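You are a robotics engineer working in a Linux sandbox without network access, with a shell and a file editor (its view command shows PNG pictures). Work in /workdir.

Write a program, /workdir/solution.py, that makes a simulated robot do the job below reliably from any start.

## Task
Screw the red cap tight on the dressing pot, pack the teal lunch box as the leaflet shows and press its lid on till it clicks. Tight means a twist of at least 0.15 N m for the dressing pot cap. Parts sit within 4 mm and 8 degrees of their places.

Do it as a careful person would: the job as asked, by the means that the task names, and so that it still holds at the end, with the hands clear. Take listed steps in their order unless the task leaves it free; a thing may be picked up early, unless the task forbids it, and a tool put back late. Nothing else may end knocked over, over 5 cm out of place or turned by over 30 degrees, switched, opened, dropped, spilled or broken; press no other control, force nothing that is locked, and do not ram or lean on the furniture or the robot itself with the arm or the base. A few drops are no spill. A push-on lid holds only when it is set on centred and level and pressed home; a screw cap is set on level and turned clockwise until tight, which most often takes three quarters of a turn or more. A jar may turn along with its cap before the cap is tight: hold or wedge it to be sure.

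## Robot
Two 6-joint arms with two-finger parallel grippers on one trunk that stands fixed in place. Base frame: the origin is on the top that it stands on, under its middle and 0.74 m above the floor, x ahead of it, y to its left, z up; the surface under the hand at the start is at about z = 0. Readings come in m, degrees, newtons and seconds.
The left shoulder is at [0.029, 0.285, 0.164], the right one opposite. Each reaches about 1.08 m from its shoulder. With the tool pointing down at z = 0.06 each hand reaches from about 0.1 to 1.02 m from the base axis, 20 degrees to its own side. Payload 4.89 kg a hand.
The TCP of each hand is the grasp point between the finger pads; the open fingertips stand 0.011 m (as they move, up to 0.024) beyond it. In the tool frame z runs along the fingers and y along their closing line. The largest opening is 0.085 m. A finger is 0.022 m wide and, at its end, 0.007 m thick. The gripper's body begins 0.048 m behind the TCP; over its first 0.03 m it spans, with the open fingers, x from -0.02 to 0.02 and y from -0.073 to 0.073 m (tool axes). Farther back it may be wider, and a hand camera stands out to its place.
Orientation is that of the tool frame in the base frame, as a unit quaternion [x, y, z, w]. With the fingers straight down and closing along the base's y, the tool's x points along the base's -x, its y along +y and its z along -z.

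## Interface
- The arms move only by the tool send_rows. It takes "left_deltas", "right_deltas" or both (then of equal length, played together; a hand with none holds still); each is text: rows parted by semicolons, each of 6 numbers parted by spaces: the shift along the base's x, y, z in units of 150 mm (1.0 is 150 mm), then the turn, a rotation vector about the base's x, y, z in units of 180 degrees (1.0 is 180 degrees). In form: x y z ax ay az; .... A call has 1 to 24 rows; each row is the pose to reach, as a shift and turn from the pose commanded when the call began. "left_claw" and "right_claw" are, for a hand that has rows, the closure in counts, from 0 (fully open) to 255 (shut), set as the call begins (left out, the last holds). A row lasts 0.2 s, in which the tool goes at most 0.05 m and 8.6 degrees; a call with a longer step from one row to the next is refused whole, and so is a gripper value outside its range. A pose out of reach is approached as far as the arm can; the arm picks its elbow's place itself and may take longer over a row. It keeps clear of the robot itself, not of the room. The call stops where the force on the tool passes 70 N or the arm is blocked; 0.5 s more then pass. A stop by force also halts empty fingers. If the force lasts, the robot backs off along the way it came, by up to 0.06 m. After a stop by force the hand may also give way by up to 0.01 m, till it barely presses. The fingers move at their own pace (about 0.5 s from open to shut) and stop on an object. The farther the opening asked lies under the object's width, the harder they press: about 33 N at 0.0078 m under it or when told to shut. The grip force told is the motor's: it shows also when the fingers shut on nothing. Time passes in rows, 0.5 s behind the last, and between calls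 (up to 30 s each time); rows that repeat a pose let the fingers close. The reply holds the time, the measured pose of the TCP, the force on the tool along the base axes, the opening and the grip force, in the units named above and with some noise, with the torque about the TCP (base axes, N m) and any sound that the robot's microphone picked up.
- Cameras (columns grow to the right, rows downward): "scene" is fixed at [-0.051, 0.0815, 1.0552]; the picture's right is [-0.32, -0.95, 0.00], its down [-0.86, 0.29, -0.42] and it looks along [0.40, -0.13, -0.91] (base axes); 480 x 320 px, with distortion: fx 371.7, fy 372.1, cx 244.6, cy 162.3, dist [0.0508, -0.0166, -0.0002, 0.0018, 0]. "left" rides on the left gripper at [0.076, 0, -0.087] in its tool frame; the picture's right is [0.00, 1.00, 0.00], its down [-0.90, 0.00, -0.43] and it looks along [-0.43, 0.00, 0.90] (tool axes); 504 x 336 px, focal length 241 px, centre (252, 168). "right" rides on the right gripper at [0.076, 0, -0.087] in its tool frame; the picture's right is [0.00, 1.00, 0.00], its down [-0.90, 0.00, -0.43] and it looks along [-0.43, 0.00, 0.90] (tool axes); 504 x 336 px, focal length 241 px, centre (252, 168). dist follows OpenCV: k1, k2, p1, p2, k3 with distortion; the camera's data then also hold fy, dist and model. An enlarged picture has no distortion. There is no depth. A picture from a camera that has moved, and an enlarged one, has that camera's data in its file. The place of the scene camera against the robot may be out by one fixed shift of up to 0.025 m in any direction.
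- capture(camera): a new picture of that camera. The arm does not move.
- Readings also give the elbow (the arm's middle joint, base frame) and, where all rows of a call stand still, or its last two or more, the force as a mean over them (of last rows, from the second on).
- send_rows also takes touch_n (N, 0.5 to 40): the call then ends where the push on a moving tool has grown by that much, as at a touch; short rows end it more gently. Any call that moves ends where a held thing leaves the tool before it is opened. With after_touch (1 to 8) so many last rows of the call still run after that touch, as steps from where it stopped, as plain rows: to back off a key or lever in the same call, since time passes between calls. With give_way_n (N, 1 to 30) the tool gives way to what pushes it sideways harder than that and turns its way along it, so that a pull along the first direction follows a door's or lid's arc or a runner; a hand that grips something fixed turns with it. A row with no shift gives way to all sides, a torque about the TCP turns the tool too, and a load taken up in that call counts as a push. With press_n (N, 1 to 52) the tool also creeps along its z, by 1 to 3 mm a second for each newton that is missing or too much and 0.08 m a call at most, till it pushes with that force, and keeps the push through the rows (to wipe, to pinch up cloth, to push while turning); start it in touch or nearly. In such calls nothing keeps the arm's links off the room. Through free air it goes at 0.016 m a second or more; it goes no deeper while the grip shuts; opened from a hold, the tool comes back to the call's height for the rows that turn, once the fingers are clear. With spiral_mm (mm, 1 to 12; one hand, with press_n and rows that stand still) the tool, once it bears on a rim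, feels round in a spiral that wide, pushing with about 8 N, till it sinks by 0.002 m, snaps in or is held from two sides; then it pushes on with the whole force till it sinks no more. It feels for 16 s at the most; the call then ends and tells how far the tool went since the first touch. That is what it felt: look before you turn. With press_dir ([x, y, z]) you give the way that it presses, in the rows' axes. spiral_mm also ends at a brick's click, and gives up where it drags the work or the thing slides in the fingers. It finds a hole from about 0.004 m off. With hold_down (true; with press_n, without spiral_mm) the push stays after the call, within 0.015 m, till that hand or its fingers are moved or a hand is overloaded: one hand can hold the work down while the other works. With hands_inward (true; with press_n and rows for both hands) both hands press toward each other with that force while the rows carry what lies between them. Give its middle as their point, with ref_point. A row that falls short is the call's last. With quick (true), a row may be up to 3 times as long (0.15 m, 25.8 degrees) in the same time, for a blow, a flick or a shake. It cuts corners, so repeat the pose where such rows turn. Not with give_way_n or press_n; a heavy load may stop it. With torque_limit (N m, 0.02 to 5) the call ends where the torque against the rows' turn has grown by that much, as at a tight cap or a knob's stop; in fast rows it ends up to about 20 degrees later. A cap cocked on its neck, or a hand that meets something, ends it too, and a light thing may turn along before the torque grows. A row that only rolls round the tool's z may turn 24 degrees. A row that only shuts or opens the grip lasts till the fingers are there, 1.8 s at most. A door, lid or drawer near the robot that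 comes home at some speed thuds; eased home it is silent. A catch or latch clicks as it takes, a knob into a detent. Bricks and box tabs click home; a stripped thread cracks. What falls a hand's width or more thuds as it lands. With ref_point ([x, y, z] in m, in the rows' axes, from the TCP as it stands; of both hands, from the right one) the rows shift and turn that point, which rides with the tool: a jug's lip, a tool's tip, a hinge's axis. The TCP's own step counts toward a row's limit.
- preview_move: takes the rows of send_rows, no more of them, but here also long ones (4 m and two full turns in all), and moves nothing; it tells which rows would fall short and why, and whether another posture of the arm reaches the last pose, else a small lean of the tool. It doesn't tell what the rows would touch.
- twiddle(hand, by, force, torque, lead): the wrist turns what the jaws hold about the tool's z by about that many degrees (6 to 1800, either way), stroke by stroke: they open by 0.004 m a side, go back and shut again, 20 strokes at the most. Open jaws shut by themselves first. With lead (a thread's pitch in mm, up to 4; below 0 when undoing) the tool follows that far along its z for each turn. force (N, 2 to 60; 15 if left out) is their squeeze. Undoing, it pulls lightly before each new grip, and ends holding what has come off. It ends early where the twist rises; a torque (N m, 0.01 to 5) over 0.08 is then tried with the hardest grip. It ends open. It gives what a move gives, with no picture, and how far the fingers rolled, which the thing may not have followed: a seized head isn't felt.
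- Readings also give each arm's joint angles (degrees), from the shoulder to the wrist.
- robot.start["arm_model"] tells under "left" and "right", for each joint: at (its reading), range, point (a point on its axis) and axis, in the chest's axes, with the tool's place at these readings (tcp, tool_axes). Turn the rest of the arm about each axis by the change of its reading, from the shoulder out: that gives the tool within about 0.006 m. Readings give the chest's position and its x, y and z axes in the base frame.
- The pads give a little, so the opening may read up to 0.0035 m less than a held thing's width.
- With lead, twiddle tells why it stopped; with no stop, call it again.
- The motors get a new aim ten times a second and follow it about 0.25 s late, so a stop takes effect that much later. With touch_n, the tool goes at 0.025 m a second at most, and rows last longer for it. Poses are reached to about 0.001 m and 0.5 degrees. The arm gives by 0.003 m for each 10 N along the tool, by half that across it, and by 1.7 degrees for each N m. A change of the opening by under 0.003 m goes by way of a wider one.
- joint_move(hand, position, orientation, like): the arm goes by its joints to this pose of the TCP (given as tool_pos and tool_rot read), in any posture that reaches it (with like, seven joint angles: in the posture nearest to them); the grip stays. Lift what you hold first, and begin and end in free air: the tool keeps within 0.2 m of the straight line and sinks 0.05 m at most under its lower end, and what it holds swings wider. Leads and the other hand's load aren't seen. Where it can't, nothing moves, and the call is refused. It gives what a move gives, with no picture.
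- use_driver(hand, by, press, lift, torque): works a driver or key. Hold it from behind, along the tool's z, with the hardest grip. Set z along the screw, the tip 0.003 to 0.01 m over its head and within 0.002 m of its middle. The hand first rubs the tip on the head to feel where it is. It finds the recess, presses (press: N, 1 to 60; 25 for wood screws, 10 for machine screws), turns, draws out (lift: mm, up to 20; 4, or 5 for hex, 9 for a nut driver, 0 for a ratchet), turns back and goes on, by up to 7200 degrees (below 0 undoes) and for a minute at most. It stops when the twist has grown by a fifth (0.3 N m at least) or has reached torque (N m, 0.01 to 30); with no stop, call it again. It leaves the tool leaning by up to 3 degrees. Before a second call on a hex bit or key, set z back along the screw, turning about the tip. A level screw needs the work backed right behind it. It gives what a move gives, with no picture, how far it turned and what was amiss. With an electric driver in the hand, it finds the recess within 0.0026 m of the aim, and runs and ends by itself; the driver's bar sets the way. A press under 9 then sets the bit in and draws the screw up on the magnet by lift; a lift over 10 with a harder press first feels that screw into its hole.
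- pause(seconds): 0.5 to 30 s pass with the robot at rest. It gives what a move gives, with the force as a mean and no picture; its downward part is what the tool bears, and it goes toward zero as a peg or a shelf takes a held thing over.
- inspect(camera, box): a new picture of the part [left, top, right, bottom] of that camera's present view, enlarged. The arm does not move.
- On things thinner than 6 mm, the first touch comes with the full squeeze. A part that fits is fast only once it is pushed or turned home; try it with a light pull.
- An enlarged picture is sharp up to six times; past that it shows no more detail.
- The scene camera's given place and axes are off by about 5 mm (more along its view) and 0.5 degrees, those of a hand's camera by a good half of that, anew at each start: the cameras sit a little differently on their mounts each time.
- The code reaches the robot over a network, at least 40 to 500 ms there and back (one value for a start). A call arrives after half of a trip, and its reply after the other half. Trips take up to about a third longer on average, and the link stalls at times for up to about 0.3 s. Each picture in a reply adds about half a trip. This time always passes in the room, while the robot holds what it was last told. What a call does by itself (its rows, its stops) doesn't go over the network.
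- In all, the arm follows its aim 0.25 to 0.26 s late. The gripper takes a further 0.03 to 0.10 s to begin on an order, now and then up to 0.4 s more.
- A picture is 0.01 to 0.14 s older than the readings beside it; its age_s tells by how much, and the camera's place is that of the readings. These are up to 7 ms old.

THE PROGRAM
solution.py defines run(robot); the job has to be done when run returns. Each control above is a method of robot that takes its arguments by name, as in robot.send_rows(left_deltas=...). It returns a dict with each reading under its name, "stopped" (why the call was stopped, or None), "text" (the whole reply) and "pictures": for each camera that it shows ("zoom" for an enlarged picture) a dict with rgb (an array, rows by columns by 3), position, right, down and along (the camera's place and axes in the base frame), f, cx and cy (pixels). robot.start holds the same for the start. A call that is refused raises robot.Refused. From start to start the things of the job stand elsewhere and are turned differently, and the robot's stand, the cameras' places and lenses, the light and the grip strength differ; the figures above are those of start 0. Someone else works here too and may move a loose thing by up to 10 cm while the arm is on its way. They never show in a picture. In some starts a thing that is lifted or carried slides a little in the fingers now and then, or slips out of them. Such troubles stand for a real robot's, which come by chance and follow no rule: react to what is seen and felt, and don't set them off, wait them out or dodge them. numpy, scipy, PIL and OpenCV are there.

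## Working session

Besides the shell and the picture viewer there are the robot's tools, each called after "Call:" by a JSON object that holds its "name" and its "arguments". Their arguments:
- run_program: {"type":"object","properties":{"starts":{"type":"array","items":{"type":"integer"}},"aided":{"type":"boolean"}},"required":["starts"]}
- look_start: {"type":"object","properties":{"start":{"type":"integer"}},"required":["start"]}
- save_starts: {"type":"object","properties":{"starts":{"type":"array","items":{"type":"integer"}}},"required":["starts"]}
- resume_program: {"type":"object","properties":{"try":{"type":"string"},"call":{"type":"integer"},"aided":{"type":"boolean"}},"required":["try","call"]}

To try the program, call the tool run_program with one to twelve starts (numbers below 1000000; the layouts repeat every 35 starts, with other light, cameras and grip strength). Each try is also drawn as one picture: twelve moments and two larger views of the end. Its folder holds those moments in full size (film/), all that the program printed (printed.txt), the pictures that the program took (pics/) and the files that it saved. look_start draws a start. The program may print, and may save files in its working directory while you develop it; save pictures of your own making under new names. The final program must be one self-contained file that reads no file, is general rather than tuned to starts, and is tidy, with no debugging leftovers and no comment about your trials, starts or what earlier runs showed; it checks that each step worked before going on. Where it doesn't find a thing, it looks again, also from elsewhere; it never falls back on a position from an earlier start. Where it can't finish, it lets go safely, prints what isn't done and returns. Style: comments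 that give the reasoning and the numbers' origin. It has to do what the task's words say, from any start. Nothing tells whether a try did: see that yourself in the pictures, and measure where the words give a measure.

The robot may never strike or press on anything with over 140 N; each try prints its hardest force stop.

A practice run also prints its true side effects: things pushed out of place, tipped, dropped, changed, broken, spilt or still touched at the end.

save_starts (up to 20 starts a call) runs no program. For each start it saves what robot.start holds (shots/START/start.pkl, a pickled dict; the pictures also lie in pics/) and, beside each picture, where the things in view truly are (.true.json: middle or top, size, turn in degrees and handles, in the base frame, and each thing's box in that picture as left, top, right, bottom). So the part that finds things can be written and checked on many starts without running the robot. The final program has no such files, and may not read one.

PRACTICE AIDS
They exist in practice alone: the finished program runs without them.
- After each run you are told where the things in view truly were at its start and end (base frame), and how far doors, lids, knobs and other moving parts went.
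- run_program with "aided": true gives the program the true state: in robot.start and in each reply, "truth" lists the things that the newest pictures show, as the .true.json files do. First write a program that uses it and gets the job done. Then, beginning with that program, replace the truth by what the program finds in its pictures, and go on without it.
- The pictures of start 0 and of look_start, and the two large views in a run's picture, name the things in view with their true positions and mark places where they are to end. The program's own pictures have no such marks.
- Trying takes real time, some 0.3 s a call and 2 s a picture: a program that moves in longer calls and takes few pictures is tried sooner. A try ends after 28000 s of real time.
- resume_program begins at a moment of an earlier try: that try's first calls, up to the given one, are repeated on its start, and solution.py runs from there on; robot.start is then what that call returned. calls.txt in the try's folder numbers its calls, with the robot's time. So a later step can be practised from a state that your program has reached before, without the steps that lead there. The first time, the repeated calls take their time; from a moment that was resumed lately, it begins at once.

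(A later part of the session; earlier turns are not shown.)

```bash
cd /workdir; cat src/60_search.py src/80_cap.py
```

```text
# ---------------------------------------------------------------------------------------------
# Finding things

GOOD_FIT = 0.55     # a true fit finds 0.6 to 1 of the edges in sight, a false one under half
STILL_THERE = 0.45  # in one close picture, glare or shade can spoil a whole side of a part
LOOSE_PARTS = (LID, ICE, SALAD, FORK, CHICKPEAS, POT, CAP)


class Cell:
    """The robot, and what it knows of its table."""

    def __init__(self, robot):
        self.robot, self.reading = robot, robot.start
        self.table = Table()
        self.hands = {side: Hand(self, side) for side in MIRROR}
        self.sounds = []
        self.cap_is_tight = False
        self.setbacks = 0
        self.dice = np.random.default_rng(0)

    def whim(self, count=None):
        """Noise for the costs of choices.  It grows with each setback, so that a step is not
        tried in the same way again."""
        return self.dice.normal(0, 1e-6 + 2.0 * min(self.setbacks, 3), count)

    def look_at(self, point, distance, wish, skip=(), hands=None):
        """Bring an empty hand's camera to a distance from a point, and return that hand.
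        wish gives the cost of a tool pose and its direction from the point."""
        hands = hands or [hand for hand in self.hands.values() if not hand.load]
        for farther in (0, 0.07, 0.14):
            options = [(hand.effort(pose) + 60 * np.linalg.norm(point - hand.foot) + wish(pose, direction)
                        + self.whim(), hand, pose)
                       for hand in hands for pose, direction in zip(*hand.viewpoints(point, distance + farther, skip))]
            for _, hand, pose in sorted(options, key=lambda option: option[0])[:5]:
                with suppress(NoWay):
                    hand.look_from(pose, point)
                    return hand
        raise Trouble('no camera can get a view of the place')

    def explore(self):
        """Map the table, calibrate the cameras on the box and measure every part."""
        # The hands begin over the leaflet, whose top is 0.27 m high.
        for hand in self.hands.values():
            hand.follow([shift(Z * max(0, 0.36 - hand.pose[2, 3])) @ hand.pose])
        views = []
        for point, yaw, lean in (([0.32, -0.24, 0.38], 0, 22), ([0.30, -0.30, 0.33], 100, 5)):
            for side, hand in self.hands.items():
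                hand.go(pointing_down(point * MIRROR[side] + Z * 0.02 * self.setbacks, yaw * MIRROR[side][1], lean))
            views += [hand.picture() for hand in self.hands.values()]

        def note(part, pose):
            for known in [self.table.poses] + [view.things for view in views if part not in BOARDS]:
                known[part] = pose

        note(LEAFLET, spot(LEAFLET, views, ([0.5, 0], [0.1, 0.25]), np.arange(-6, 7, 2))[0][1] @ turn(Y * LEAFLET_LEAN))
        for board, side in zip(BOARDS, ('right', 'left')):
            note(board, spot(board, views, ([0.33, -0.3 * MIRROR[side][1]], [0.2, 0.25]), np.arange(-15, 16, 3))[0][1]
                 @ shift(-Z * board.base))
        for part in LOOSE_PARTS + (BOX,):
            note(part, spot(part, views)[0][1])
        for hand in self.hands.values():
            self.calibrate(hand)
        for part in LOOSE_PARTS:
            self.locate(part)

    def calibrate(self, hand):
        """Find how the hand's camera sits, from pictures of the box that differ in yaw, distance
        and slant: the box stands flat on the table, and must come out the same in all of them."""
        box, views = self.table.poses[BOX], []
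        for distance, slant in ((0.34, 0), (0.26, 0), (0.30, 28), (0.28, 0)):
            def wish(pose, direction):
                return (2 * abs(angle_between(direction, Z) - slant)
                        + sum(0.6 * max(0, 75 - gap(view.stated, pose @ CAMERA)[1]) for view in views))

            self.look_at(apply(box, Z * BOX.size[2]), distance, wish, (BOX,), [hand])
            if not views:
                box = spot(BOX, [hand.picture()], (box[:2, 3], [0.13, 0.13]))[0][1]
            views.append(hand.picture(BOX.around(box, 0.012)))
        fits = []
        for yaw in (0, 180):        # only the long divider tells the box's two ends apart
            hand.mount = np.eye(4)
            fits.append((Fit(BOX, views, box @ turn(Z * yaw), ON_THE_TABLE, hand=hand), hand.mount))
        fit, hand.mount = max(fits, key=lambda pair: pair[0].share)
        if fit.share < 0.65 or fit.shares.min() < 0.45:
            hand.mount = np.eye(4)
            raise Trouble('the pictures of the box do not agree')
        self.table.poses[BOX] = fit.pose

    def overview(self):
        """New pictures that cover the whole table."""
        def wish(_, direction):
            return 0.5 * angle_between(direction, Z) + 6 * self.dice.normal()

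        middle = self.table.landmark[1]
        return [self.look_at(np.array([x, y, 0]), 0.42, wish).picture()
                for x, y in ((0.35, middle - 0.35), (0.1, -0.2), (0.35, middle), (0.1, 0.2), (0.35, middle + 0.35))]

    def examine(self, part, point):
        """Measure a part near a point from two sides.  Returns the fit, or None if it is not there."""
        views, points = [], []

        def wish(_, direction):     # steep enough to see rims, and far enough apart to tell the height
            return (0.4 * abs(angle_between(direction, Z) - 22)
                    + sum(2 * max(0, 32 - angle_between(direction, view.camera[:3, 3] - point)) for view in views))

        for reach in (0.13, 0.05):      # someone may have moved it by 0.1 m
            hand = self.look_at(point, 0.18 + 0.8 * part.radius, wish, (part,))
            wide = hand.picture()
            rises = (0, 0.04) if part is not BOX and self.table.over_box(shift(point)) else (0,)
            score, pose = max((spot(part, [wide], (point[:2], [reach, reach]), rise=rise)[0] for rise in rises),
                              key=lambda found: found[0])
            if score < 0.15:        # bare table scores about 0
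                return None
            point = apply(pose, Z * part.pattern_height)
            if part.sides:
                point = blot_middle(wide, part, point)
                pose[:2, 3] = point[:2]
            views.append(hand.picture(part.around(pose, 0.008)))
            points.append(point)
        middle = meeting_point(views, points) + part.middle - Z * part.pattern_height
        return best_fit(part, views, middle, yaw_of(pose), self.table.poses.get(part, pose))

    def locate(self, part):
        """Measure where a part lies now: near where it was last seen, or else anywhere on the table."""
        for search in range(3):
            if search == 0 and part in self.table.poses:
                leads = [self.table.poses[part]]
            else:
                leads = [pose for score, pose in spot(part, self.overview()) if score > 0.2]
            for pose in leads:
                for _ in range(2):
                    point = apply(pose, part.middle)
                    fit = self.examine(part, np.append(point[:2], min(point[2], CLUTTER)))
                    if fit is None:
                        break
                    if (fit.share > GOOD_FIT and fit.shares.min() > 0.4 and fit.doubt[:3].max() < 0.003
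                            and lowest(part, fit.pose) > -0.008):
                        return self.table.note(part, fit.pose)
                    pose = fit.pose if fit.share > 0.3 else pose
        raise Trouble(f'the {part.name} is nowhere to be seen')

    def look_into_box(self, parts):
        """Measure the box and parts that should sit in it.  Returns the fit of each."""
        box, views = self.table.poses[BOX], []
        point = apply(box, np.mean([PLACES[part] + part.middle for part in parts], 0))

        def wish(_, direction):
            return (abs(angle_between(direction, Z) - 13)
                    + sum(2 * max(0, 22 - angle_between(direction, view.camera[:3, 3] - point)) for view in views))

        for _ in range(2):
            views.append(self.look_at(point, 0.27, wish, (BOX, *PLACES)).picture(BOX.around(box)))
        if LID not in parts:
            fit = Fit(BOX, views, box, ON_THE_TABLE)
            if fit.share < GOOD_FIT:
                raise Trouble('the box is not where it was')
            self.table.note(BOX, fit.pose)
        # The height of the flat parts does not show well; it is felt for instead.
        return [confirm(part, views, self.table.place_of(part), ON_THE_TABLE / 3 if part in FLAT_PARTS else IN_THE_BOX)
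                for part in parts]


# ---------------------------------------------------------------------------------------------
# The cap

THREAD_START = 0.051    # height of the cap's lower edge where it sits on the first thread
PITCH = 0.003
RUN_DOWN = 540          # degrees; the 4 mm down to the seat take 480
CAP_OPENING = 0.056     # the fingers turn back round the cap with 6 mm of air on each side
WAITING = 0.09          # how far back the holding hand waits
TIGHT = 0.30            # N m: twice what is asked, and well above the sensor's noise of 0.03
TIGHT_ENOUGH = 0.2      # what must be read at rest: the 0.15 asked for, and the noise of a mean


def turned_about(axis, tool, angle):
    """A tool pose turned anticlockwise about the z axis of another pose."""
    return axis @ turn(Z * angle) @ inverse(axis) @ tool


def cap_grasp(pot, yaw=0):
    return pot @ turn(Z * yaw) @ pinch_pose(CAPPED_POT.pinches[0])


def find_strokes(cell):
    """For each hand that can turn over the pot, its longest clear stroke: (first yaw, degrees)."""
    pot, strokes = cell.table.poses[POT], {}
    yaws = np.arange(0, 360, 10)
    tools = np.array([cap_grasp(shift(pot[:3, 3]), yaw) for yaw in yaws])
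    for hand in cell.hands.values() if tilt_of(pot) < 2.5 and pot[2, 3] < 2 * BOARD_TOP else ():
        body, things = hand.air(tools, 0.06, (POT, CAP), 0)
        air = np.min([body, things - 0.003, hand.air(shift(Z * 0.06) @ tools, 0.06)[0]], 0)
        for steps in range(8, 17, 2):
            least = np.min([np.roll(air, k) for k in range(-1, steps + 2)], 0)
            if least.max() > 0:
                strokes[hand] = yaws[least.argmax()], 10 * steps
    return strokes


def screw_cap_on(cell):
    """Set the cap on the standing pot and run it down.  Ends with the capped pot in a hand."""
    cell.locate(POT)
    strokes = arrange(cell, POT, lambda: find_strokes(cell))
    hand = fetch(cell, CAP, lambda plan: plan.hand in strokes and (-strokes[plan.hand][1] / 40, None)).hand
    yaw, stroke = strokes[hand]
    pot = shift(cell.table.poses[POT][:3, 3]) @ turn(Z * yaw)
    # From 50 mm above its rim, the camera sees the pot past the cap.
    hand.go(pot @ shift(Z * 0.105) @ inverse(hand.load_pose),
            then=[cap_grasp(pot, -angle) for angle in range(0, stroke + 1, 40)])
    measure_load(hand)
    fit = confirm(POT, [hand.picture(POT.around(pot, 0.012))], pot)
    if fit.share < STILL_THERE:
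        raise Trouble('the pot has moved')
    pot = shift(fit.pose[:3, 3]) @ turn(Z * yaw)
    hand.load_pose = squared(hand.load_pose)
    seated = pot @ shift(Z * THREAD_START) @ inverse(hand.load_pose)
    hand.settle(shift(Z * 0.012) @ seated)
    if not hand.feel(shift(-Z * 0.012) @ seated):        # that far, as the cap may slide in the fingers
        raise Trouble('the pot is not under the cap')

    # The thread takes at the first touch, so from here on the two count as one thing.
    cap, hand.load = hand.load_pose, None
    del cell.table.poses[POT]
    cell.table.poses[CAPPED_POT] = pot
    if hand.pose[2, 3] > seated[2, 3] + 0.004:      # on the rim it stands 5 mm higher
        hand.send([hand.pose] * 4, press_n=10, spiral_mm=3)
        hand.ease(10)
    pot[:2, 3] = (hand.pose @ cap)[:2, 3]
    # Pressed on the table, the pot stays put against the light friction of the thread.
    for done in range(0, RUN_DOWN, stroke):
        if done:
            hand.set_opening(CAP_OPENING)
            hand.follow([shift(Z * max(0, THREAD_START - CAP_SEAT - PITCH * done / 360)) @ cap_grasp(pot)])
            hand.grasp(CAP.size[0])
        rows = [turned_about(pot, hand.pose, -angle) for angle in np.linspace(0, min(stroke, RUN_DOWN - done), 22)]
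        hand.send([hand.pose] * 2 + rows, press_n=12)
        hand.ease(12)
    hand.set_opening(CAP_OPENING)
    hand.follow([cap_grasp(pot, -stroke / 2)])
    hand.grasp(CAP.size[0])
    hand.take(CAPPED_POT, pot)
    hand.withdraw()
    return hand


def side_grasp(pot, lean):
    """The tool's pose for holding the pot's body from the side, well under the cap."""
    fingertips = pointing_down([0, 0, 0.016], 0 if lean > 0 else 180, lean) @ shift(Z * 0.012)
    return pot @ fingertips @ shift(-Z * fingertip(POT.size[0]))


def bring_hands_together(cell, hand):
    """Hold the pot that hangs in the hand up in the air, with the other hand open and level before
    it, on the side that faces away from this hand's camera.  Returns that hand's lean."""
    x, y, _ = cell.table.landmark
    options = [(shift([px, py, height]) @ turn(Z * yaw), lean)
               for px in x - np.array([0.06, 0.12, 0.18]) for py in y + np.arange(-0.3, 0.31, 0.1)
               for height, lean in ((0.125, -90), (0.16, -90), (0.19, 90)) for yaw in range(0, 360, 20)]
    pots = np.array([pot for pot, _ in options])
    tops = np.array([pots @ turn(Z * angle) @ inverse(hand.load_pose) for angle in (0, 30, -30)])
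    sides = np.array([[side_grasp(*option) @ shift(-Z * back) for option in options] for back in (WAITING, 0)])
    body, things = np.min([hand.air(top) for top in tops] + [hand.other.air(side, 0.07) for side in sides], 0)
    over_box = block_gap(np.insert(pots[:, None, :3, 3] * [1, 1, 0], 3, 0, axis=2), cell.table.poses[BOX], BOX.size / 2)
    costs = (cell.whim(len(pots)) + 40 * pots[:, 2, 3] - 100 * np.minimum(body, 0.04) - 30 * np.minimum(over_box, 0.1)
             + 5 * np.linalg.norm(pots[:, :3, 3] - hand.pose[:3, 3], axis=1))

    def roomy(k):
        arms = [np.concatenate(solve_arm(side, poses[:, k])[2:], 1)
                for side, poses in ((hand.side, tops), (hand.other.side, sides))]
        return body[k] > 0.005 and things[k] > WAY_MARGIN and ball_gap(arms[0], arms[1].reshape(-1, 4)).min() > 0.06

    hand.other.set_opening(0.07)
    for k in itertools.islice(filter(roomy, np.argsort(costs)), 6):
        with suppress(NoWay):
            hand.other.go(sides[0, k])
            hand.go(tops[0, k], other_stays=True)
            return options[k][1]
    raise Trouble('the hands find no room to meet')


def read_twist(hand):
    """The torque about the upright at the hand, as the mean of a few readings at rest."""
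    twists = []
    for _ in range(3):
        hand.cell.reading = hand.cell.robot.pause(seconds=0.5)
        twists.append(hand.read('wrist_torque')[2])
    return np.mean(twists)


def holds_twist(hand, pot, idle):
    """Whether the cap stands a steady twist.  A stop leaves the arm slack, so it is wound up again
    in steps; against a tight cap each of them adds 0.1 to 0.3 N m."""
    for _ in range(5):
        hand.send([turned_about(pot, hand.pose, -0.8)])
        if read_twist(hand) - idle > TIGHT_ENOUGH:
            return True
    return False


def tighten_cap(cell, hand):
    """Twist the cap tight while the other hand holds the pot; on the table the pot would turn along."""
    holder = hand.other
    hand.load_pose = squared(hand.load_pose)
    lean = bring_hands_together(cell, hand)
    with suppress(Trouble):     # unmeasured, the open fingers still have play enough
        measure_load(hand, [holder.picture(CAPPED_POT.around(hand.pose @ hand.load_pose, 0.015))])
    pot = hand.pose @ squared(hand.load_pose)
    hold = side_grasp(pot, lean)
    hand.follow([turned_about(pot, hand.pose, 30)])
    start, idle = hand.pose, read_twist(hand)
    try:
        holder.settle(hold @ shift(-Z * 0.05))
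        if holder.feel(hold):
            raise Trouble('the holding hand did not get round the pot')
        holder.settle(hold)
        holder.grasp(POT.size[0])
        for _ in range(14):     # strokes of 60 degrees, enough for the whole thread
            stroke = [turned_about(pot, hand.pose, -2.5 * (k + 1)) for k in range(24)]
            if hand.send(stroke, torque_limit=TIGHT) and holds_twist(hand, pot, idle):
                break
            hand.set_opening(CAP_OPENING)
            hand.follow([start])
            hand.grasp(CAP.size[0])
        else:
            raise Trouble('the cap does not come tight')
    finally:
        if hand.load and holder.opening < 0.02:     # the thread had not taken, and only the cap came up
            hand.load, hand.load_pose = CAP, hand.load_pose @ shift(Z * CAP_SEAT)
        holder.set_opening(0.07)
        holder.follow([hold @ shift(-Z * WAITING)], step=0.02)
    cell.cap_is_tight = True
    set_aside(cell, hand)


def find_cap(cell):
    """Find the cap, on the pot or off it.  Returns whether it is on."""
    poses = cell.table.poses
    if CAPPED_POT not in poses:
        with suppress(Trouble):
            cap = cell.locate(CAP)
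            if POT not in poses or gap(cap, poses[POT] @ shift(Z * CAP_SEAT))[0] > 0.015:
                return False
        poses[CAPPED_POT] = poses.pop(POT, poses[CAP])
        del poses[CAP]
    try:
        cell.locate(CAPPED_POT)
    except Trouble:
        poses[POT] = poses[CAP] = poses.pop(CAPPED_POT)
        raise
    return True


def cap_pot(cell):
    """Screw the cap on and tighten it, going on from wherever the cap is found."""
    if cell.cap_is_tight:
        return
    if find_cap(cell):
        hand = fetch(cell, CAPPED_POT, lambda plan: (0, None)).hand
    else:
        hand = screw_cap_on(cell)
    tighten_cap(cell, hand)
```

```bash
cd /workdir; ls runs/031_start42; cat dbg.py; grep -n "" runs/031_start42/calls.txt | tail -130 | cut -c1-200
```

```text
calls.txt
film
film.png
log.txt
pics
printed.txt
solution.py
views.pkl


# ---- development harness (never part of the final file)
import time as _time, pickle as _pickle, traceback as _tb
np.set_printoptions(linewidth=200,suppress=True)
_N={BOX:'teal lunch box',ICE:'ice brick',SALAD:'salad tub',CHICKPEAS:'chickpea tub',POT:'dressing pot',FORK:'lunch fork',CAP:'dressing pot cap',LID:'lunch box lid',CAPPED_POT:'dressing pot'}
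_T={}; _S={'calls':0,'pics':0,'cell':None}; _LOG=open('log.txt','w')
def log(*a):
    c=_S['cell']; print(f"[{_S['calls']:3d} p{_S['pics']:3d} t{c.reading['time']:.0f}]",*a,file=_LOG); _LOG.flush()
_print=print
def print(*a,**k):
    if 'file' not in k: log('PRINT',*a)
    _print(*a,**k)
class _Spy:
    def __init__(s,r): s.r=r; s.Refused=r.Refused; s.start=r.start
    def __getattr__(s,k):
        def f(**kw):
            r=getattr(s.r,k)(**kw); _S['calls']+=1; _S['pics']+=len(r.get('pictures') or {})
            for t in r.get('truth',[]): _T[t['name']]=t
            x=[l for l in r['text'].split('\n') if l.startswith('heard')]
            o={k:v for k,v in kw.items() if not k.endswith('deltas')}
            if k=='send_rows' and (x or r.get('stopped') and 'touch_n' not in o or {'press_n','torque_limit'}&set(o)):
                d='left' if 'left_deltas' in kw else 'right'
                log('    ',d[0],o,(np.array(r[d+'_tool_pos'])*1000).round(1),'j6',r[d+'_joint angles'][-1],'F',r[d+'_ft_force'],'T',r[d+'_wrist_torque'],r[d+'_opening'],(r.get('stopped') or '').replace('the force on the tool changed by as much as was asked; the commanded pose now lies','TOUCH')[11:90],x)
            return r
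        return f
def _err(part,pose):
    t=_T.get(_N.get(part))
    if not t: return f'{(apply(pose,part.middle)*1000).round(0)} tilt {tilt_of(pose):.1f} yaw {yaw_of(pose):.0f}'
    mid=apply(pose,POT.middle if part is CAPPED_POT else part.middle); per=360/part.turns if part.turns else 1e-9
    return f"at {(mid*1000).round(0)} err {((mid-t['centre'])*1000).round(1)} tilt {tilt_of(pose):.1f}/{t['tilt']} dyaw {(yaw_of(pose)-t['yaw']+per/2)%per-per/2:.1f}"
def _wrap(owner,name,after=None,before=None):
    g=globals(); f=getattr(owner,name) if owner else g[name]
    def w(*a,**k):
        if before: log(name,before(*a,**k))
        r=f(*a,**k)
        if after: log(name,after(r,*a,**k))
        return r
    setattr(owner,name,w) if owner else g.__setitem__(name,w)
_FI=Fit.__init__
def _fi(s,part,views,*a,**k):
    _FI(s,part,views,*a,**k); _S['fit']=s; _S.setdefault('fits',[]).append(s)
Fit.__init__=_fi
def _f(f): return 'none' if f is None else f"{f.part.name} {_err(f.part,f.pose)} sh {f.shares.round(2)} n {f.tried} doubt {f.doubt[:3].max()*1000:.1f}"
_wrap(Cell,'calibrate',lambda r,c,h:f"{h.side} {_err(BOX,c.table.poses[BOX])} {[round(float(f.share),2) for f in _S['fits'][-2:]]} mount {(h.mount[:3,3]*1000).round(1)} {turn_between(np.eye(4),h.mount).round(2)}")
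_wrap(Cell,'examine',lambda r,c,p,x:_f(r))
_wrap(Cell,'overview',before=lambda c:'')
_wrap(Cell,'look_into_box',lambda r,c,p:' | '.join(_f(f)+f' misfit {np.round(np.array(misfit(c.table,f.part,f.pose))*[1000,1],1)}' for f in r))
_wrap(None,'pick',lambda r,c,p:f"grip {p.hand.grip} {p.hand.read('grip_force')}",lambda c,p:f"{p.part.name} {p.hand.side} cost {p.cost:.1f} lean {180-tilt_of(p.grasp):.0f} open {p.opening:.3f} tool yaw {yaw_of(p.pose@p.grasp@turn(Y*180)):.0f} goal {None if p.goal is None else p.goal[:3,3].round(3)}")
_ml=measure_load
def measure_load(h,views=()):
    b=h.load_pose.copy(); _S['fits']=[]
    try: _ml(h,views)
    finally: log('in hand',h.load.name,_err(h.load,h.pose@h.load_pose),'moved',((apply(h.load_pose,h.load.middle)-apply(b,h.load.middle))*1000).round(1),turn_between(b,h.load_pose).round(1),'sh',[round(float(f.share),2) for f in _S['fits']],_S['fits'][0].tried)
_wrap(None,'sight_box',lambda r,h:'None' if r is None else _err(BOX,r))
_wrap(None,'coax',before=lambda c,p:f'{p.name} {_err(p,c.table.poses[p])} {(inverse(c.table.place_of(p))@c.table.poses[p])[:3,3].round(4)}')
_wrap(None,'touch_top',lambda h,c,p,q:f"{h.side} lean {180-tilt_of(h.pose):.0f} high {1000*(apply(h.pose,Z*fingertip(0))[2]-apply(c.table.place_of(p),Z*p.size[2])[2]):.1f}")
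_wrap(None,'read_twist',lambda r,h:round(r,2))
_wrap(None,'release',before=lambda h,p:f'{h.load.name} {((inverse(h.cell.table.poses[BOX])@h.pose@h.load_pose)[:3,3]-PLACES.get(h.load,0)).round(4)*1000 if p<0.01 or h.load is LID else 0}')
_wrap(Hand,'feel',lambda r,h,g,f=4:f"{r} off {((h.pose[:3,3]-g[:3,3])*1000).round(1)} {turn_between(g,h.pose).round(1)}"+(f" last fit {_f(_S['fit'])}" if _S['fit'].part not in(h.load,BOX) and f==5 else ''))
_wrap(None,'plan_move',before=lambda c,p,n:p.name)
_wrap(None,'set_aside',before=lambda c,h:h.load.name)
_wrap(None,'bring_hands_together',lambda r,c,h:f'{h.pose[:3,3].round(3)} yaw {yaw_of(h.pose):.0f} lean {r}')
_wrap(None,'find_strokes',lambda r,c:{h.side:(int(s[0]),s[1]) for h,s in r.items()})
_fo=Hand.follow
def _follow(self,way,*a,**k):
    try: _fo(self,way,*a,**k)
    except NoWay as e:
        log('FELL',self.side,self.pose[:3,3].round(3),way[-1][:3,3].round(3),self.read('joint angles'),np.round(self.air(self.pose[None]),3).ravel(),ball_gap(self.balls(self.pose[None]),self.other.balls(self.other.pose[None])).round(3),[l for l in self.cell.reading['text'].split('\n') if not l.startswith(('left_','right_','chest'))]); raise
Hand.follow=_follow
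_CI=Cell.__init__
def _ci(s,r): _CI(s,r); _S['cell']=s
Cell.__init__=_ci
_run=run
def run(robot):
    t0=_time.time(); c0=_time.process_time()
    try: _run(_Spy(robot))
    except Exception:
        log(_tb.format_exc()); raise
    finally: _print(f"real {_time.time()-t0:.0f} cpu {_time.process_time()-c0:.0f} calls {_S['calls']} pics {_S['pics']}")
_VI=View.__init__; _VS=[]
def _vi(s,hand,picture=None):
    _VI(s,hand,picture)
    if picture is not None:
        import inspect as _i
        st=[f for f in _i.stack(0)[1:7] if f.function not in('w','picture','<listcomp>','_vi')]; L=st[0].frame.f_locals
        part=L.get('part') or (L.get('parts') or [None])[0]
        s.id=len(_VS); part=part or (L.get('fit') and L['fit'].part)
        _VS.append(dict(id=s.id,call=_S['calls'],tag=st[0].function,part=part.name if part else None,side=hand.side,png=cv2.imencode('.png',picture['rgb'])[1],gains=hand.gains,stated=s.stated,focal=s.focal,centre=s.centre,links=s.links.astype(np.float32),things={p.name:t.copy() for p,t in s.things.items()},truth={k:dict(v) for k,v in _T.items()},pose=hand.pose,opening=hand.opening,load=hand.load and hand.load.name))
View.__init__=_vi
_run2=run
def run(robot):
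    try: _run2(robot)
    finally: _pickle.dump(dict(views=_VS,mounts={s:h.mount for s,h in _S['cell'].hands.items()}),open('views.pkl','wb'))
325:325 548.6 s send_rows
326:326 549.4 s send_rows
327:327 550.2 s send_rows
328:328 551.0 s send_rows
329:329 551.8 s send_rows
330:330 555.8 s send_rows
331:331 557.5 s send_rows
332:332 559.1 s send_rows
333:333 561.0 s send_rows
334:334 564.0 s send_rows
335:335 567.8 s send_rows
336:336 568.8 s send_rows
337:337 571.0 s send_rows
338:338 571.1 s capture
339:339 572.1 s inspect
340:340 574.1 s send_rows
341:341 574.3 s capture
342:342 575.1 s inspect
343:343 579.2 s send_rows
344:344 579.2 s capture
345:345 579.6 s inspect
346:346 582.8 s send_rows
347:347 585.6 s send_rows
348:348 585.7 s capture
349:349 586.0 s inspect
350:350 596.4 s send_rows
351:351 599.4 s send_rows
352:352 599.5 s inspect
353:353 603.6 s send_rows
354:354 605.1 s send_rows
355:355 608.0 s send_rows
356:356 609.0 s send_rows
357:357 611.8 s send_rows
358:358 611.9 s capture
359:359 613.0 s inspect
360:360 616.2 s send_rows
361:361 616.4 s capture
362:362 617.3 s inspect
363:363 620.6 s send_rows
364:364 620.7 s capture
365:365 621.0 s inspect
366:366 624.2 s send_rows
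367:367 624.3 s capture
368:368 624.6 s inspect
369:369 628.0 s send_rows
370:370 631.6 s send_rows
371:371 633.7 s send_rows
372:372 633.8 s inspect
373:373 634.7 s send_rows
374:374 637.5 s send_rows
375:375 639.0 s send_rows
376:376 641.2 s send_rows
377:377 642.2 s send_rows
378:378 644.4 s send_rows
379:379 644.5 s capture
380:380 645.5 s inspect
381:381 650.6 s send_rows
382:382 653.5 s send_rows
383:383 653.5 s capture
384:384 654.4 s inspect
385:385 657.6 s send_rows
386:386 657.7 s capture
387:387 658.0 s inspect
388:388 662.4 s send_rows
389:389 662.5 s capture
390:390 662.8 s inspect
391:391 677.4 s send_rows
392:392 681.5 s send_rows
393:393 681.6 s inspect
394:394 682.5 s send_rows
395:395 683.3 s send_rows
396:396 684.1 s send_rows
397:397 685.0 s send_rows
398:398 685.8 s send_rows
399:399 686.5 s send_rows
400:400 687.4 s send_rows
401:401 690.0 s send_rows
402:402 691.5 s send_rows
403:403 693.7 s send_rows
404:404 694.7 s send_rows
405:405 696.8 s send_rows
406:406 696.9 s capture
407:407 698.0 s inspect
408:408 700.0 s send_rows
409:409 700.1 s capture
410:410 701.0 s inspect
411:411 703.0 s send_rows
412:412 703.0 s capture
413:413 703.4 s inspect
414:414 705.7 s send_rows
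415:415 705.8 s capture
416:416 706.1 s inspect
417:417 719.1 s send_rows
418:418 719.2 s capture
419:419 720.4 s capture
420:420 724.3 s send_rows
421:421 724.4 s capture
422:422 725.2 s inspect
423:423 729.6 s send_rows
424:424 729.7 s capture
425:425 730.0 s inspect
426:426 732.0 s send_rows
427:427 732.1 s capture
428:428 732.4 s inspect
429:429 748.5 s send_rows
430:430 748.6 s capture
431:431 749.7 s inspect
432:432 751.8 s send_rows
433:433 751.9 s capture
434:434 752.8 s inspect
435:435 756.0 s send_rows
436:436 756.1 s capture
437:437 756.4 s inspect
438:438 759.9 s send_rows
439:439 762.9 s send_rows
440:440 763.0 s capture
441:441 763.3 s inspect
442:442 781.1 s send_rows
443:443 782.5 s send_rows
444:444 782.6 s capture
445:445 783.6 s inspect
446:446 786.0 s send_rows
447:447 786.1 s capture
448:448 786.9 s inspect
449:449 789.8 s send_rows
450:450 789.9 s capture
451:451 790.2 s inspect
452:452 793.9 s send_rows
453:453 794.0 s capture
454:454 794.3 s inspect
```

```bash
cd /workdir; cat runs/031_start42/log.txt | awk '$1+0>=319 && $1+0<=420' | cut -c1-260
```

```text
(no output)
```

```bash
cd /workdir; grep -n "" runs/031_start42/log.txt | sed -n '64,110p' | cut -c1-330; cat sh.sh; ls runs/031_start42/film
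```

```text
64:[298 p 85 t491] feel False off [ 0.2 -0.5  0.2] [ 0.   0.  -0.2] last fit capped dressing pot at [421. -79.  28.] err [ 0.8 -0.1 -0. ] tilt 0.0/0 dyaw 0.0 sh [0.92] n [129] doubt 0.2
65:[300 p 85 t494] pick grip 0.0441 38.4
66:[302 p 86 t497] in hand capped dressing pot at [ 298. -132.  117.] err [ 0.1 -1.1  0.2] tilt 0.3/0 dyaw -0.0 moved [ 0.2 -0.3 -0.5] [ 0.   0.1 -0. ] sh [0.96] [101]
67:[303 p 87 t497] sight_box at [281. -67.  33.] err [-0.5 -0.6 -0. ] tilt 0.0/0 dyaw -0.3
68:[306 p 87 t504] feel True off [0.4 1.4 0.6] [ 0.3  0.1 -0.1]
69:[306 p 87 t504] release capped dressing pot [-1.8  0.4  1.6]
70:[312 p 89 t513] look_into_box capped dressing pot at [ 297. -130.   33.] err [-0.2 -0.1  1. ] tilt 0.6/0 dyaw 0.0 sh [0.8  0.75] n [35 44] doubt 2.0 misfit [1.2 0.6]
71:[319 p 93 t526] examine chickpea tub at [ 208. -495.   31.] err [-0.3 -0.1 -1.4] tilt 9.4/13 dyaw 0.1 sh [0.77 0.64] n [172 172] doubt 0.3
72:[319 p 93 t526] plan_move chickpea tub
73:[319 p 93 t526] pick chickpea tub right cost -1.2 lean 45 open 0.080 tool yaw -159 goal [0.42  0.023 0.   ]
74:[330 p 94 t556] feel False off [ 1.5 -1.   1. ] [-0.1  0.1 -0.1] last fit chickpea tub at [ 207. -494.   31.] err [-0.6  0.8 -1.4] tilt 9.4/13 dyaw -0.6 sh [0.72] n [120] doubt 0.6
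75:[332 p 94 t559] pick grip 0.0574 38.4
76:[335 p 94 t564]      r {} [416.4  29.2 132.9] j6 148.7 F [-0.3, 0.7, 0.1] T [0.01, 0.05, 0.01] 0.0 row 11 (right hand): the held thing left the tool; the commanded pose is now th []
77:[335 p 94 t568] PRINT Setback: the chickpea tub slipped out of the fingers.
78:[342 p 98 t574] examine lunch box at [281. -64.  33.] err [-0.1  0.5  0. ] tilt 0.0/0 dyaw -0.2 sh [1.   0.99] n [108 181] doubt 0.5
79:[349 p102 t586] examine chickpea tub at [424.  54.  28.] err [ 0.1 -0.3 -0.4] tilt 87.7/88 dyaw -8.7 sh [0.8  0.98] n [120 120] doubt 0.3
80:[349 p102 t586] plan_move chickpea tub
81:[349 p102 t586] pick chickpea tub left cost -4.7 lean 75 open 0.070 tool yaw -36 goal [ 0.42  -0.045  0.029]
82:[353 p103 t604] feel False off [ 1.3  0.4 -1.5] [-0.1  0.3 -0.2] last fit chickpea tub at [425.  55.  27.] err [ 0.8  0.6 -1.5] tilt 87.7/88 dyaw -9.1 sh [0.98] n [120] doubt 0.6
83:[355 p103 t605]      l {} [452.7  36.5 132.5] j6 -5.2 F [-0.2, -0.2, -0.1] T [0.0, 0.01, -0.02] 0.0 row 6 (left hand): the held thing left the tool; the commanded pose is now the  []
84:[355 p103 t608] PRINT Setback: the chickpea tub slipped out of the fingers.
85:[362 p107 t616] examine lunch box at [281. -65.  33.] err [ 0.2 -0.   0. ] tilt 0.0/0 dyaw 0.0 sh [0.75 0.86] n [161 202] doubt 0.6
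86:[368 p111 t624] examine chickpea tub at [426.  83.  28.] err [ 0.4 -0.   0. ] tilt 0.0/0 dyaw 0.4 sh [0.66 0.94] n [172 172] doubt 0.3
87:[368 p111 t624] pick chickpea tub right cost -5.7 lean 15 open 0.070 tool yaw -164 goal [ 0.246 -0.134  0.02 ]
88:[374 p112 t638] feel False off [0.5 0.5 1.6] [-0.  -0.1 -0.2] last fit chickpea tub at [425.  83.  28.] err [-1.1 -0.2  0. ] tilt 0.0/0 dyaw 0.3 sh [0.85] n [172] doubt 0.1
89:[376 p112 t639]      r {} [420.9  82.9 159. ] j6 -152.4 F [0.2, -0.2, 0.7] T [0.01, -0.02, -0.01] 0.0003 row 5 (right hand): the held thing left the tool; the commanded pose is now the []
90:[376 p112 t641] PRINT Setback: the chickpea tub slipped out of the fingers.
91:[384 p116 t654] examine lunch box at [281. -65.  33.] err [ 0.2  0.1 -0. ] tilt 0.0/0 dyaw -0.2 sh [0.91 0.97] n [157 154] doubt 0.4
92:[390 p120 t662] examine chickpea tub at [457.  52.  28.] err [ 1.   0.3 -0. ] tilt 0.0/0 dyaw -0.4 sh [0.85 0.47] n [150 172] doubt 0.2
93:[390 p120 t662] pick chickpea tub left cost -12.6 lean 0 open 0.070 tool yaw -38 goal [ 0.245 -0.134  0.021]
94:[401 p121 t690] feel False off [-0.1  0.3 -0.1] [ 0.1 -0.3  0. ] last fit chickpea tub at [457.  52.  28.] err [ 1.2  0.2 -0. ] tilt 0.0/0 dyaw 0.0 sh [0.78] n [172] doubt 0.2
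95:[403 p121 t692]      l {} [455.7  51.6 154.9] j6 -9.2 F [0.1, 0.1, -0.3] T [0.01, -0.02, 0.01] 0.0001 row 6 (left hand): the held thing left the tool; the commanded pose is now the  []
96:[403 p121 t694] PRINT Setback: the chickpea tub slipped out of the fingers.
97:[410 p125 t700] examine lunch box at [281. -64.  33.] err [ 0.5  0.7 -0. ] tilt 0.0/0 dyaw -0.3 sh [0.91 0.87] n [181 100] doubt 0.5
98:[416 p129 t706] examine chickpea tub at [481. 100.  21.] err [ 0.1 -1.2 -0.9] tilt 90.8/88 dyaw 0.1 sh [0.92 0.94] n [120 114] doubt 0.4
99:[416 p129 t706] plan_move chickpea tub
100:[416 p129 t706] PRINT Setback: the chickpea tub cannot be moved to where it is needed.
101:[422 p133 t724] examine lunch box at [282. -65.  33.] err [ 1.1  0.3 -0. ] tilt 0.0/0 dyaw -0.2 sh [0.97 0.74] n [177 134] doubt 0.8
102:[428 p137 t732] examine chickpea tub at [481. 101.  21.] err [ 0.2 -0.2 -0.6] tilt 87.3/88 dyaw 0.4 sh [0.97 0.71] n [120 116] doubt 0.3
103:[428 p137 t732] plan_move chickpea tub
104:[428 p137 t732] PRINT Setback: the chickpea tub cannot be moved to where it is needed.
105:[434 p141 t752] examine lunch box at [281. -65.  33.] err [0.4 0.4 0. ] tilt 0.0/0 dyaw -0.1 sh [0.99 0.98] n [144 170] doubt 0.6
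106:[441 p145 t763] examine chickpea tub at [481. 101.  23.] err [-0.2 -0.1  0.5] tilt 85.9/88 dyaw 0.7 sh [0.75 0.74] n [116 119] doubt 0.3
107:[441 p145 t763] plan_move chickpea tub
108:[441 p145 t763] PRINT Setback: the chickpea tub cannot be moved to where it is needed.
109:[448 p149 t786] examine lunch box at [282. -64.  33.] err [ 0.8  0.6 -0. ] tilt 0.0/0 dyaw -0.1 sh [0.91 0.57] n [185  86] doubt 0.6
110:[454 p153 t794] examine chickpea tub at [481. 102.  21.] err [-0.   0.6 -0.9] tilt 86.1/88 dyaw 0.0 sh [0.82 0.81] n [120  93] doubt 0.5
sed -E 's/^\[ *([0-9]+) p *([0-9]+) t[0-9]+\]/\1\/\2/; s/ +/ /g; s/\[ /[/g; s/ \]/]/g; s/\. / /g; s/\.\]/]/g; s/ doubt [0-9.]+//g; s/ mount.*//; s/ cost [-0-9.]+//; s/ goal.*//; s/dressing //; s/lunch //; s/ dyaw -?0\.0//; s/examine /ex /; s/ n \[[0-9 ]*\]//; s/PRINT Setback: /! /'| cut -c1-${1:-140}
00_0s.png
01_34s.png
02_76s.png
03_116s.png
04_152s.png
05_188s.png
06_257s.png
07_320s.png
08_398s.png
09_497s.png
10_685s.png
11_794s.png
```

View /workdir/runs/031_start42/film.png

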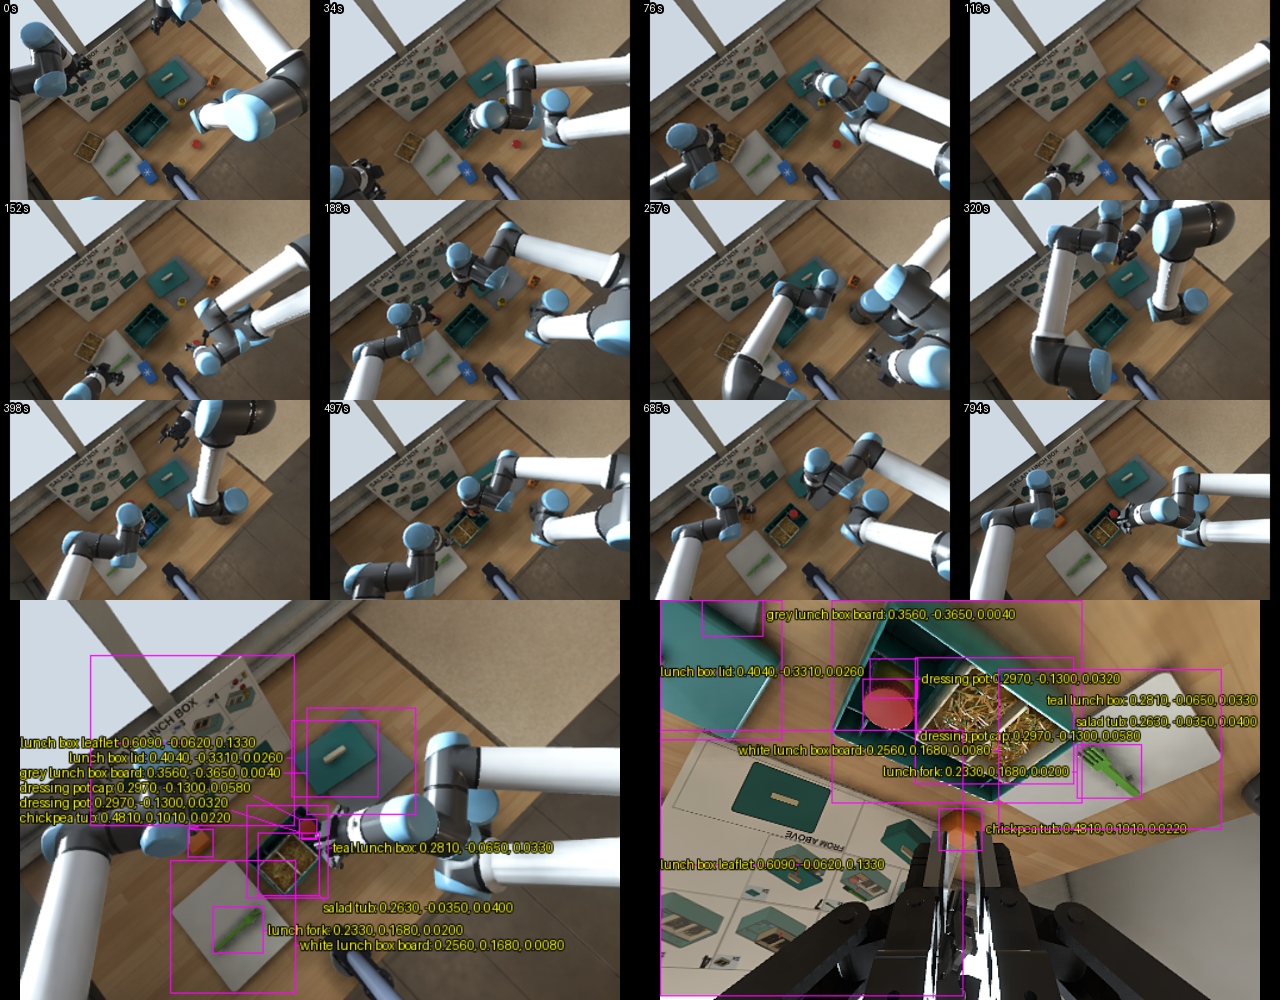

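```bash
cd /workdir; for d in runs/02[0-9]_* runs/03[01]_*; do n=$(grep -c "slipped out" $d/log.txt); p=$(grep -c "\] pick [a-fh-z]" $d/log.txt); if [ "$n" -gt 0 ]; then echo "$d picks $p: $(grep "slipped out" $d/log.txt | sed -E 's/\[ *([0-9]+).*Setback: the (.*) slipped.*/\2@\1/' | tr '\n' ';')"; else echo "$d picks $p"; fi; done 2>/dev/null | grep ":" ; cat sim.py
```

```text
runs/020_start5 picks 9: cap@96;
runs/023_start0 picks 6: ice brick@255;
runs/024_start1 picks 19: ice brick@167;salad tub@355;capped dressing pot@434;chickpea tub@491;fork@549;lid@624;
runs/024_start11 picks 21: ice brick@337;salad tub@388;capped dressing pot@476;chickpea tub@566;fork@889;lid@1172;
runs/024_start12 picks 25: ice brick@225;salad tub@297;capped dressing pot@414;chickpea tub@558;fork@912;lid@1552;
runs/024_start13 picks 20: cap@134;ice brick@230;ice brick@256;salad tub@304;capped dressing pot@380;chickpea tub@437;chickpea tub@513;fork@655;lid@762;
runs/024_start14 picks 15: ice brick@219;salad tub@271;capped dressing pot@332;chickpea tub@383;fork@466;lid@532;
runs/024_start5 picks 17: cap@122;ice brick@230;salad tub@284;capped dressing pot@344;chickpea tub@398;fork@504;lid@593;
runs/024_start7 picks 4: cap@131;
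runs/024_start8 picks 26: ice brick@197;salad tub@281;capped dressing pot@636;chickpea tub@722;fork@810;lid@1341;
runs/024_start9 picks 20: ice brick@306;salad tub@373;capped dressing pot@435;chickpea tub@573;fork@635;lid@723;
runs/025_start15 picks 9: dressing pot@92;dressing pot@130;
runs/025_start16 picks 24: cap@99;cap@482;cap@641;
runs/025_start7 picks 10: chickpea tub@347;
runs/028_start20 picks 11: cap@101;ice brick@217;salad tub@280;lid@437;
runs/030_start0 picks 10: salad tub@283;
runs/030_start4 picks 9: ice brick@195;chickpea tub@324;
runs/030_start5 picks 9: salad tub@244;
runs/031_start41 picks 13: dressing pot@89;
runs/031_start42 picks 9: chickpea tub@335;chickpea tub@355;chickpea tub@376;chickpea tub@403;
runs/031_start50 picks 13: cap@144;capped dressing pot@197;fork@399;
# kinematic stand-in: perfect motion, perfect sight; tests the planning only
exec(open('off.py').read())
import collections
def rest(part,xy,yaw,boards,lying=False):
    R=turn(Z*yaw)@(turn(Y*90) if lying else np.eye(4))@shift(-part.middle); P=apply(R,part.hull); R[2,3]-=P[:,2].min(); P=apply(R,part.hull); P=P[P[:,2]<0.004]
    P=np.vstack([P*s+P.mean(0)*(1-s) for s in np.linspace(0,1,12)]); W=P+[*xy,0]
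    h=np.max([(np.abs(apply(inverse(b),W)[:,:2])<q.size[:2]/2).all(1)*0.008 for q,b in boards.items()],0)
    from scipy.optimize import linprog
    r=linprog([1,0,0],A_ub=-np.c_[np.ones(len(P)),P[:,:2]],b_ub=-h,bounds=[(None,None)]*3).x
    return shift([*xy,r[0]])@turn(np.degrees([r[2],-r[1],0]))@R
def layout(seed):
    g=np.random.default_rng(seed); u=g.uniform
    while True:
        ly=u(-0.1,0.1); lx=g.choice([0.606,0.606,0.56]); P={}
        P[LEAFLET]=shift([lx-0.09,ly,0])@turn(Y*LEAFLET_LEAN)
        B={GREY_BOARD:shift([lx-0.25,ly-0.265,0])@turn(Z*u(-4,4)),WHITE_BOARD:shift([lx-0.25-u(0,.03),ly+0.25+u(0,.03),0])@turn(Z*u(-10,5))}; P.update(B)
        P[BOX]=shift([u(0.18,0.385),ly+u(-.06,.07),0])@turn(Z*u(0,360))
        P[FORK]=B[WHITE_BOARD]@shift([-0.024,0,0.016])@turn(-Z*90)
        def free(p,T):
            b=place_balls(T[None],p.balls)*[1,1,0,1]
            if ball_gap(b,np.array([[0,0,0,.07],[.06,.42,0,.1],[.06,-.42,0,.1]]))[0]<0.01 or (b[0,:,0]+b[0,:,3]).max()>lx-0.09 and np.abs(b[0,:,1]-ly).min()<0.23: return False
            return all(block_gap(b,shift(U[:3,3]*[1,1,0])@turn(Z*yaw_of(U)),q.size/2*[1,1,9])[0]>0.012 for q,U in P.items() if q not in(LEAFLET,*BOARDS) and q is not p)
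        if not free(BOX,P[BOX]) or min(block_gap(place_balls(P[BOX][None],BOX.balls)*[1,1,0,1],U,q.size/2)[0] for q,U in B.items())<0: continue
        R={LID:(.3,.43,ly-.42,ly-.2),SALAD:(.36,.5,ly+.15,ly+.37),ICE:(.04,.35,ly+.1,ly+.36),CHICKPEAS:(.06,.42,-.35,.1),POT:(0,.46,-.48,-.03),CAP:(.02,.42,-.49,-.05)}
        for p,(a,b,c,d) in R.items():
            for _ in range(100):
                T=rest(p,(u(a,b),u(c,d)),u(0,360),B,p in(POT,) and u()<0.2 or p is CHICKPEAS and u()<0.1)
                if free(p,T): P[p]=T; break
            else: break
        else: return P
import re
REAL={}
for line in open('v/starts.txt'):
    if line[0]!=' ': cur=REAL.setdefault(int(line.split()[0]),{})
    else:
        m=re.match(r'\s+(.*?) (\[.*?\]) (\[.*?\]) (\S+) (\S+)',line); cur[m[1].strip()]=(eval(m[2]),float(m[4]),float(m[5]))
for k,extra in eval(open('v/extra.txt').read()).items(): REAL[k]={**extra,**REAL[k]}
_layout=layout
def layout(seed):
    """seeds from 1000: real layout seed%100; from 1100 on with one or two things moved"""
    if seed<1000: return _layout(seed)
    if seed>=5000:
        g=np.random.default_rng(seed); P=layout(1000+seed%100); del P[BOX]
        for _ in range(1000):
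            T=shift([g.uniform(0.12,0.18),g.uniform(-.07,.07),0])@turn(Z*g.uniform(0,360)); b=place_balls(T[None],BOX.balls)*[1,1,0,1]
            if ball_gap(b,np.array([[0,0,0,.06]]))[0]>0 and all(block_gap(b,shift(U[:3,3]*[1,1,0])@turn(Z*yaw_of(U)),q.size/2*[1,1,9])[0]>0.008 for q,U in P.items()): break
        P[BOX]=T; return P
    g=np.random.default_rng(seed); u=g.uniform; R=REAL[seed%100]; P={}
    lx,ly,_=R['lunch box leafle'][0]; P[LEAFLET]=shift([lx-0.094,ly,0])@turn(Y*LEAFLET_LEAN)
    B={}
    for b,n,y in((GREY_BOARD,'grey lunch box b',-0.265),(WHITE_BOARD,'white lunch box',0.25)):
        c,yaw,_=R.get(n,([lx-0.25,ly+y,0],-90,0)); B[b]=shift([c[0],c[1],0])@turn(Z*(yaw+90))
    P.update(B)
    def free(p,T):
        b=place_balls(T[None],p.balls)*[1,1,0,1]
        if ball_gap(b,np.array([[0,0,0,.07],[.06,.42,0,.1],[.06,-.42,0,.1]]))[0]<0.01 or (b[0,:,0]-b[0,:,3]).min()<-0.02 or (b[0,:,0]+b[0,:,3]).max()>lx-0.094 and np.abs(b[0,:,1]-ly).min()<0.23: return False
        if p is BOX and min(block_gap(b,U,q.size/2)[0] for q,U in B.items())<0: return False
        return all(block_gap(b,shift(U[:3,3]*[1,1,0])@turn(Z*yaw_of(U)),q.size/2*[1,1,9])[0]>0.008 for q,U in P.items() if q not in(LEAFLET,*BOARDS) and q is not p)
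    P[FORK]=B[WHITE_BOARD]@shift([-0.024,0,0.016])@turn(-Z*90); lying={}
    for n,p in NAMES.items():
        if n in R and p is not FORK: c,yaw,t=R[n]; lying[p]=t>60; P[p]=rest(p,c[:2],yaw,B,t>60)
    for n,p in NAMES.items():
        while p not in P:
            T=rest(p,(u(.1,.4),u(-.4,.3)),u(0,360),B)
            if free(p,T): P[p]=T
    if seed>=1100:
        for p in g.choice([BOX,BOX,LID,ICE,SALAD,CHICKPEAS,POT,CAP,CAP],2):
            for _ in range(30):
                T=rest(p,apply(P[p],p.middle)[:2]+apply(turn(Z*u(0,360)),X*u(0.03,0.1))[:2],yaw_of(P[p])+u(-10,10),B,lying.get(p,False))
                if free(p,T): P[p]=T; break
    return P
class Robot:
    class Refused(Exception): pass
    def __init__(s):
        s.rows=0; s.start={'stopped':None,'text':'heard: snap','time':0}; s.least=9
        for side,y in(('left',.24),('right',-.24)): setpose(Fake_(s.start),side,pointing_down([.32,y,.38],0),0.085); s.start[side+'_grip_force']=0; s.start[side+'_wrist_torque']=[0,0,0.4]; s.start[side+'_ft_force']=[0,0,0]
    def pause(s,**k): return s.start
    def send_rows(s,**k):
        side='left' if 'left_deltas' in k else 'right'; h=s.cell.hands[side]; T0=h.pose; Ts=[]
        for row in k[side+'_deltas'].split(';'):
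            v=np.array(row.split(),float); T=turn(v[3:]*180)@T0; T[:3,3]=T0[:3,3]+v[:3]*0.15; Ts.append(T)
        s.rows+=len(Ts)+3; assert len(Ts)<=24
        for a,b in zip([T0]+Ts,Ts):
            d,an=gap(a,b); assert d<=0.05 and (an<=8.6 or d<0.001 and an<=24),(d,an)
        op=h.opening if side+'_claw' not in k else 0.085*(1-k[side+'_claw']/255)
        setpose(s.cell,side,Ts[-1],op); s.start['stopped']='torque' if 'torque_limit' in k else None
        if not solve_arm(side,np.array(Ts))[1].all(): EV.append('OUT OF REACH '+where())
        return s.start
class Fake_:
    def __init__(s,r): s.reading=r
def where():
    import inspect; return '<'.join(f.function for f in inspect.stack(0)[2:9] if f.function not in('w','send','persist','run','<module>','one','send_rows'))
class Fit:
    def __init__(s,part,views,guess,*a,**k): s.part,s.pose,s.share,s.shares,s.doubt,s.hits=part,guess,1.0,np.ones(2),np.zeros(6),100
Hand.picture=lambda s,p=None:View(s)
def _grasp(s,w): s.cell.reading[s.side+'_opening']=w; s.grip=w
Hand.grasp=_grasp
_feel=Hand.feel
def feel(s,goal,force=4):
    if s.load and 'set_down' in where2(): goal=shift(Z*0.02)@goal
    w=where2()
    if 'screw_cap_on' in w[1] or 'seat_lid' in w[1]: _feel(s,shift(Z*0.012)@goal,force); return True
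    if 'touch_top' in w[1]: _feel(s,shift(Z*0.008)@goal,force); return True
    return _feel(s,goal,force)
def where2():
    import inspect; return [f.function for f in inspect.stack(0)[1:4]]
Hand.feel=feel
def locate(s,part):
    pose=s.table.poses[part]; p=apply(pose,part.middle)
    for k in range(2): s.look_at(p,0.18+0.8*part.radius,lambda a,d:0,(part,))
    return pose
Cell.locate=locate
import itertools as _it; _tw=_it.cycle([0,0.3])
def read_twist(h): return next(_tw)
_pi=release
def release(h,p):
    if p<0.01: RISE.append((h.load.name[:4],round(180-tilt_of(h.pose)),round(1000*apply(h.pose,Z*fingertip(h.opening))[2])))
    _pi(h,p)
RISE=[]
_db=draw_box
def draw_box(c,m):
    r=_db(c,m)
    if r: EV.append('drew box '+str(m[:2,3].round(3))); c.table.note(BOX,m@c.table.poses[BOX])
    return r
_rel=plan_move
def plan_move(c,p,*a,**k): EV.append('reloc '+p.name); return _rel(c,p,*a,**k)
def one(seed,verbose=False):
    global EV,CELL_
    EV=[]; r=Robot(); out=[]
    def explore(c): r.cell=c; c.table.poses=layout(seed); globals()['CELL_']=c
    Cell.explore=explore
    def pr(t): 
        import traceback; e=sys.exc_info()[1]
        EV.append(t+(' @'+'>'.join(f.name for f in traceback.extract_tb(e.__traceback__)[1:]) if e else ''))
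    globals()['print']=pr
    t0=time.time()
    try: run(r)
    finally: del globals()['print']
    return EV,r.rows*0.2,time.time()-t0
if __name__=='__main__' and len(sys.argv)>1:
    ok=0;n=0
    for seed in [k for k in range(int(sys.argv[1]),int(sys.argv[2])) if k<1000 or k%100<23]:
        ev,t,cpu=one(seed); good='packed and shut' in ev[-1]; ok+=good; n+=1
        ev=[e.replace('Setback: ','!') for e in ev if 'packed and shut' not in e]; C=collections.Counter(ev)
        if any(not e.startswith('reloc') for e in ev) or len(sys.argv)>3: print(seed,'ok' if good else 'FAIL',f'{t:.0f}s cpu {cpu:.0f}',[f'{v}x {k[:130]}' for k,v in C.items()],flush=True)
    print(ok,'of',n,sorted(collections.Counter(RISE).items()))
```

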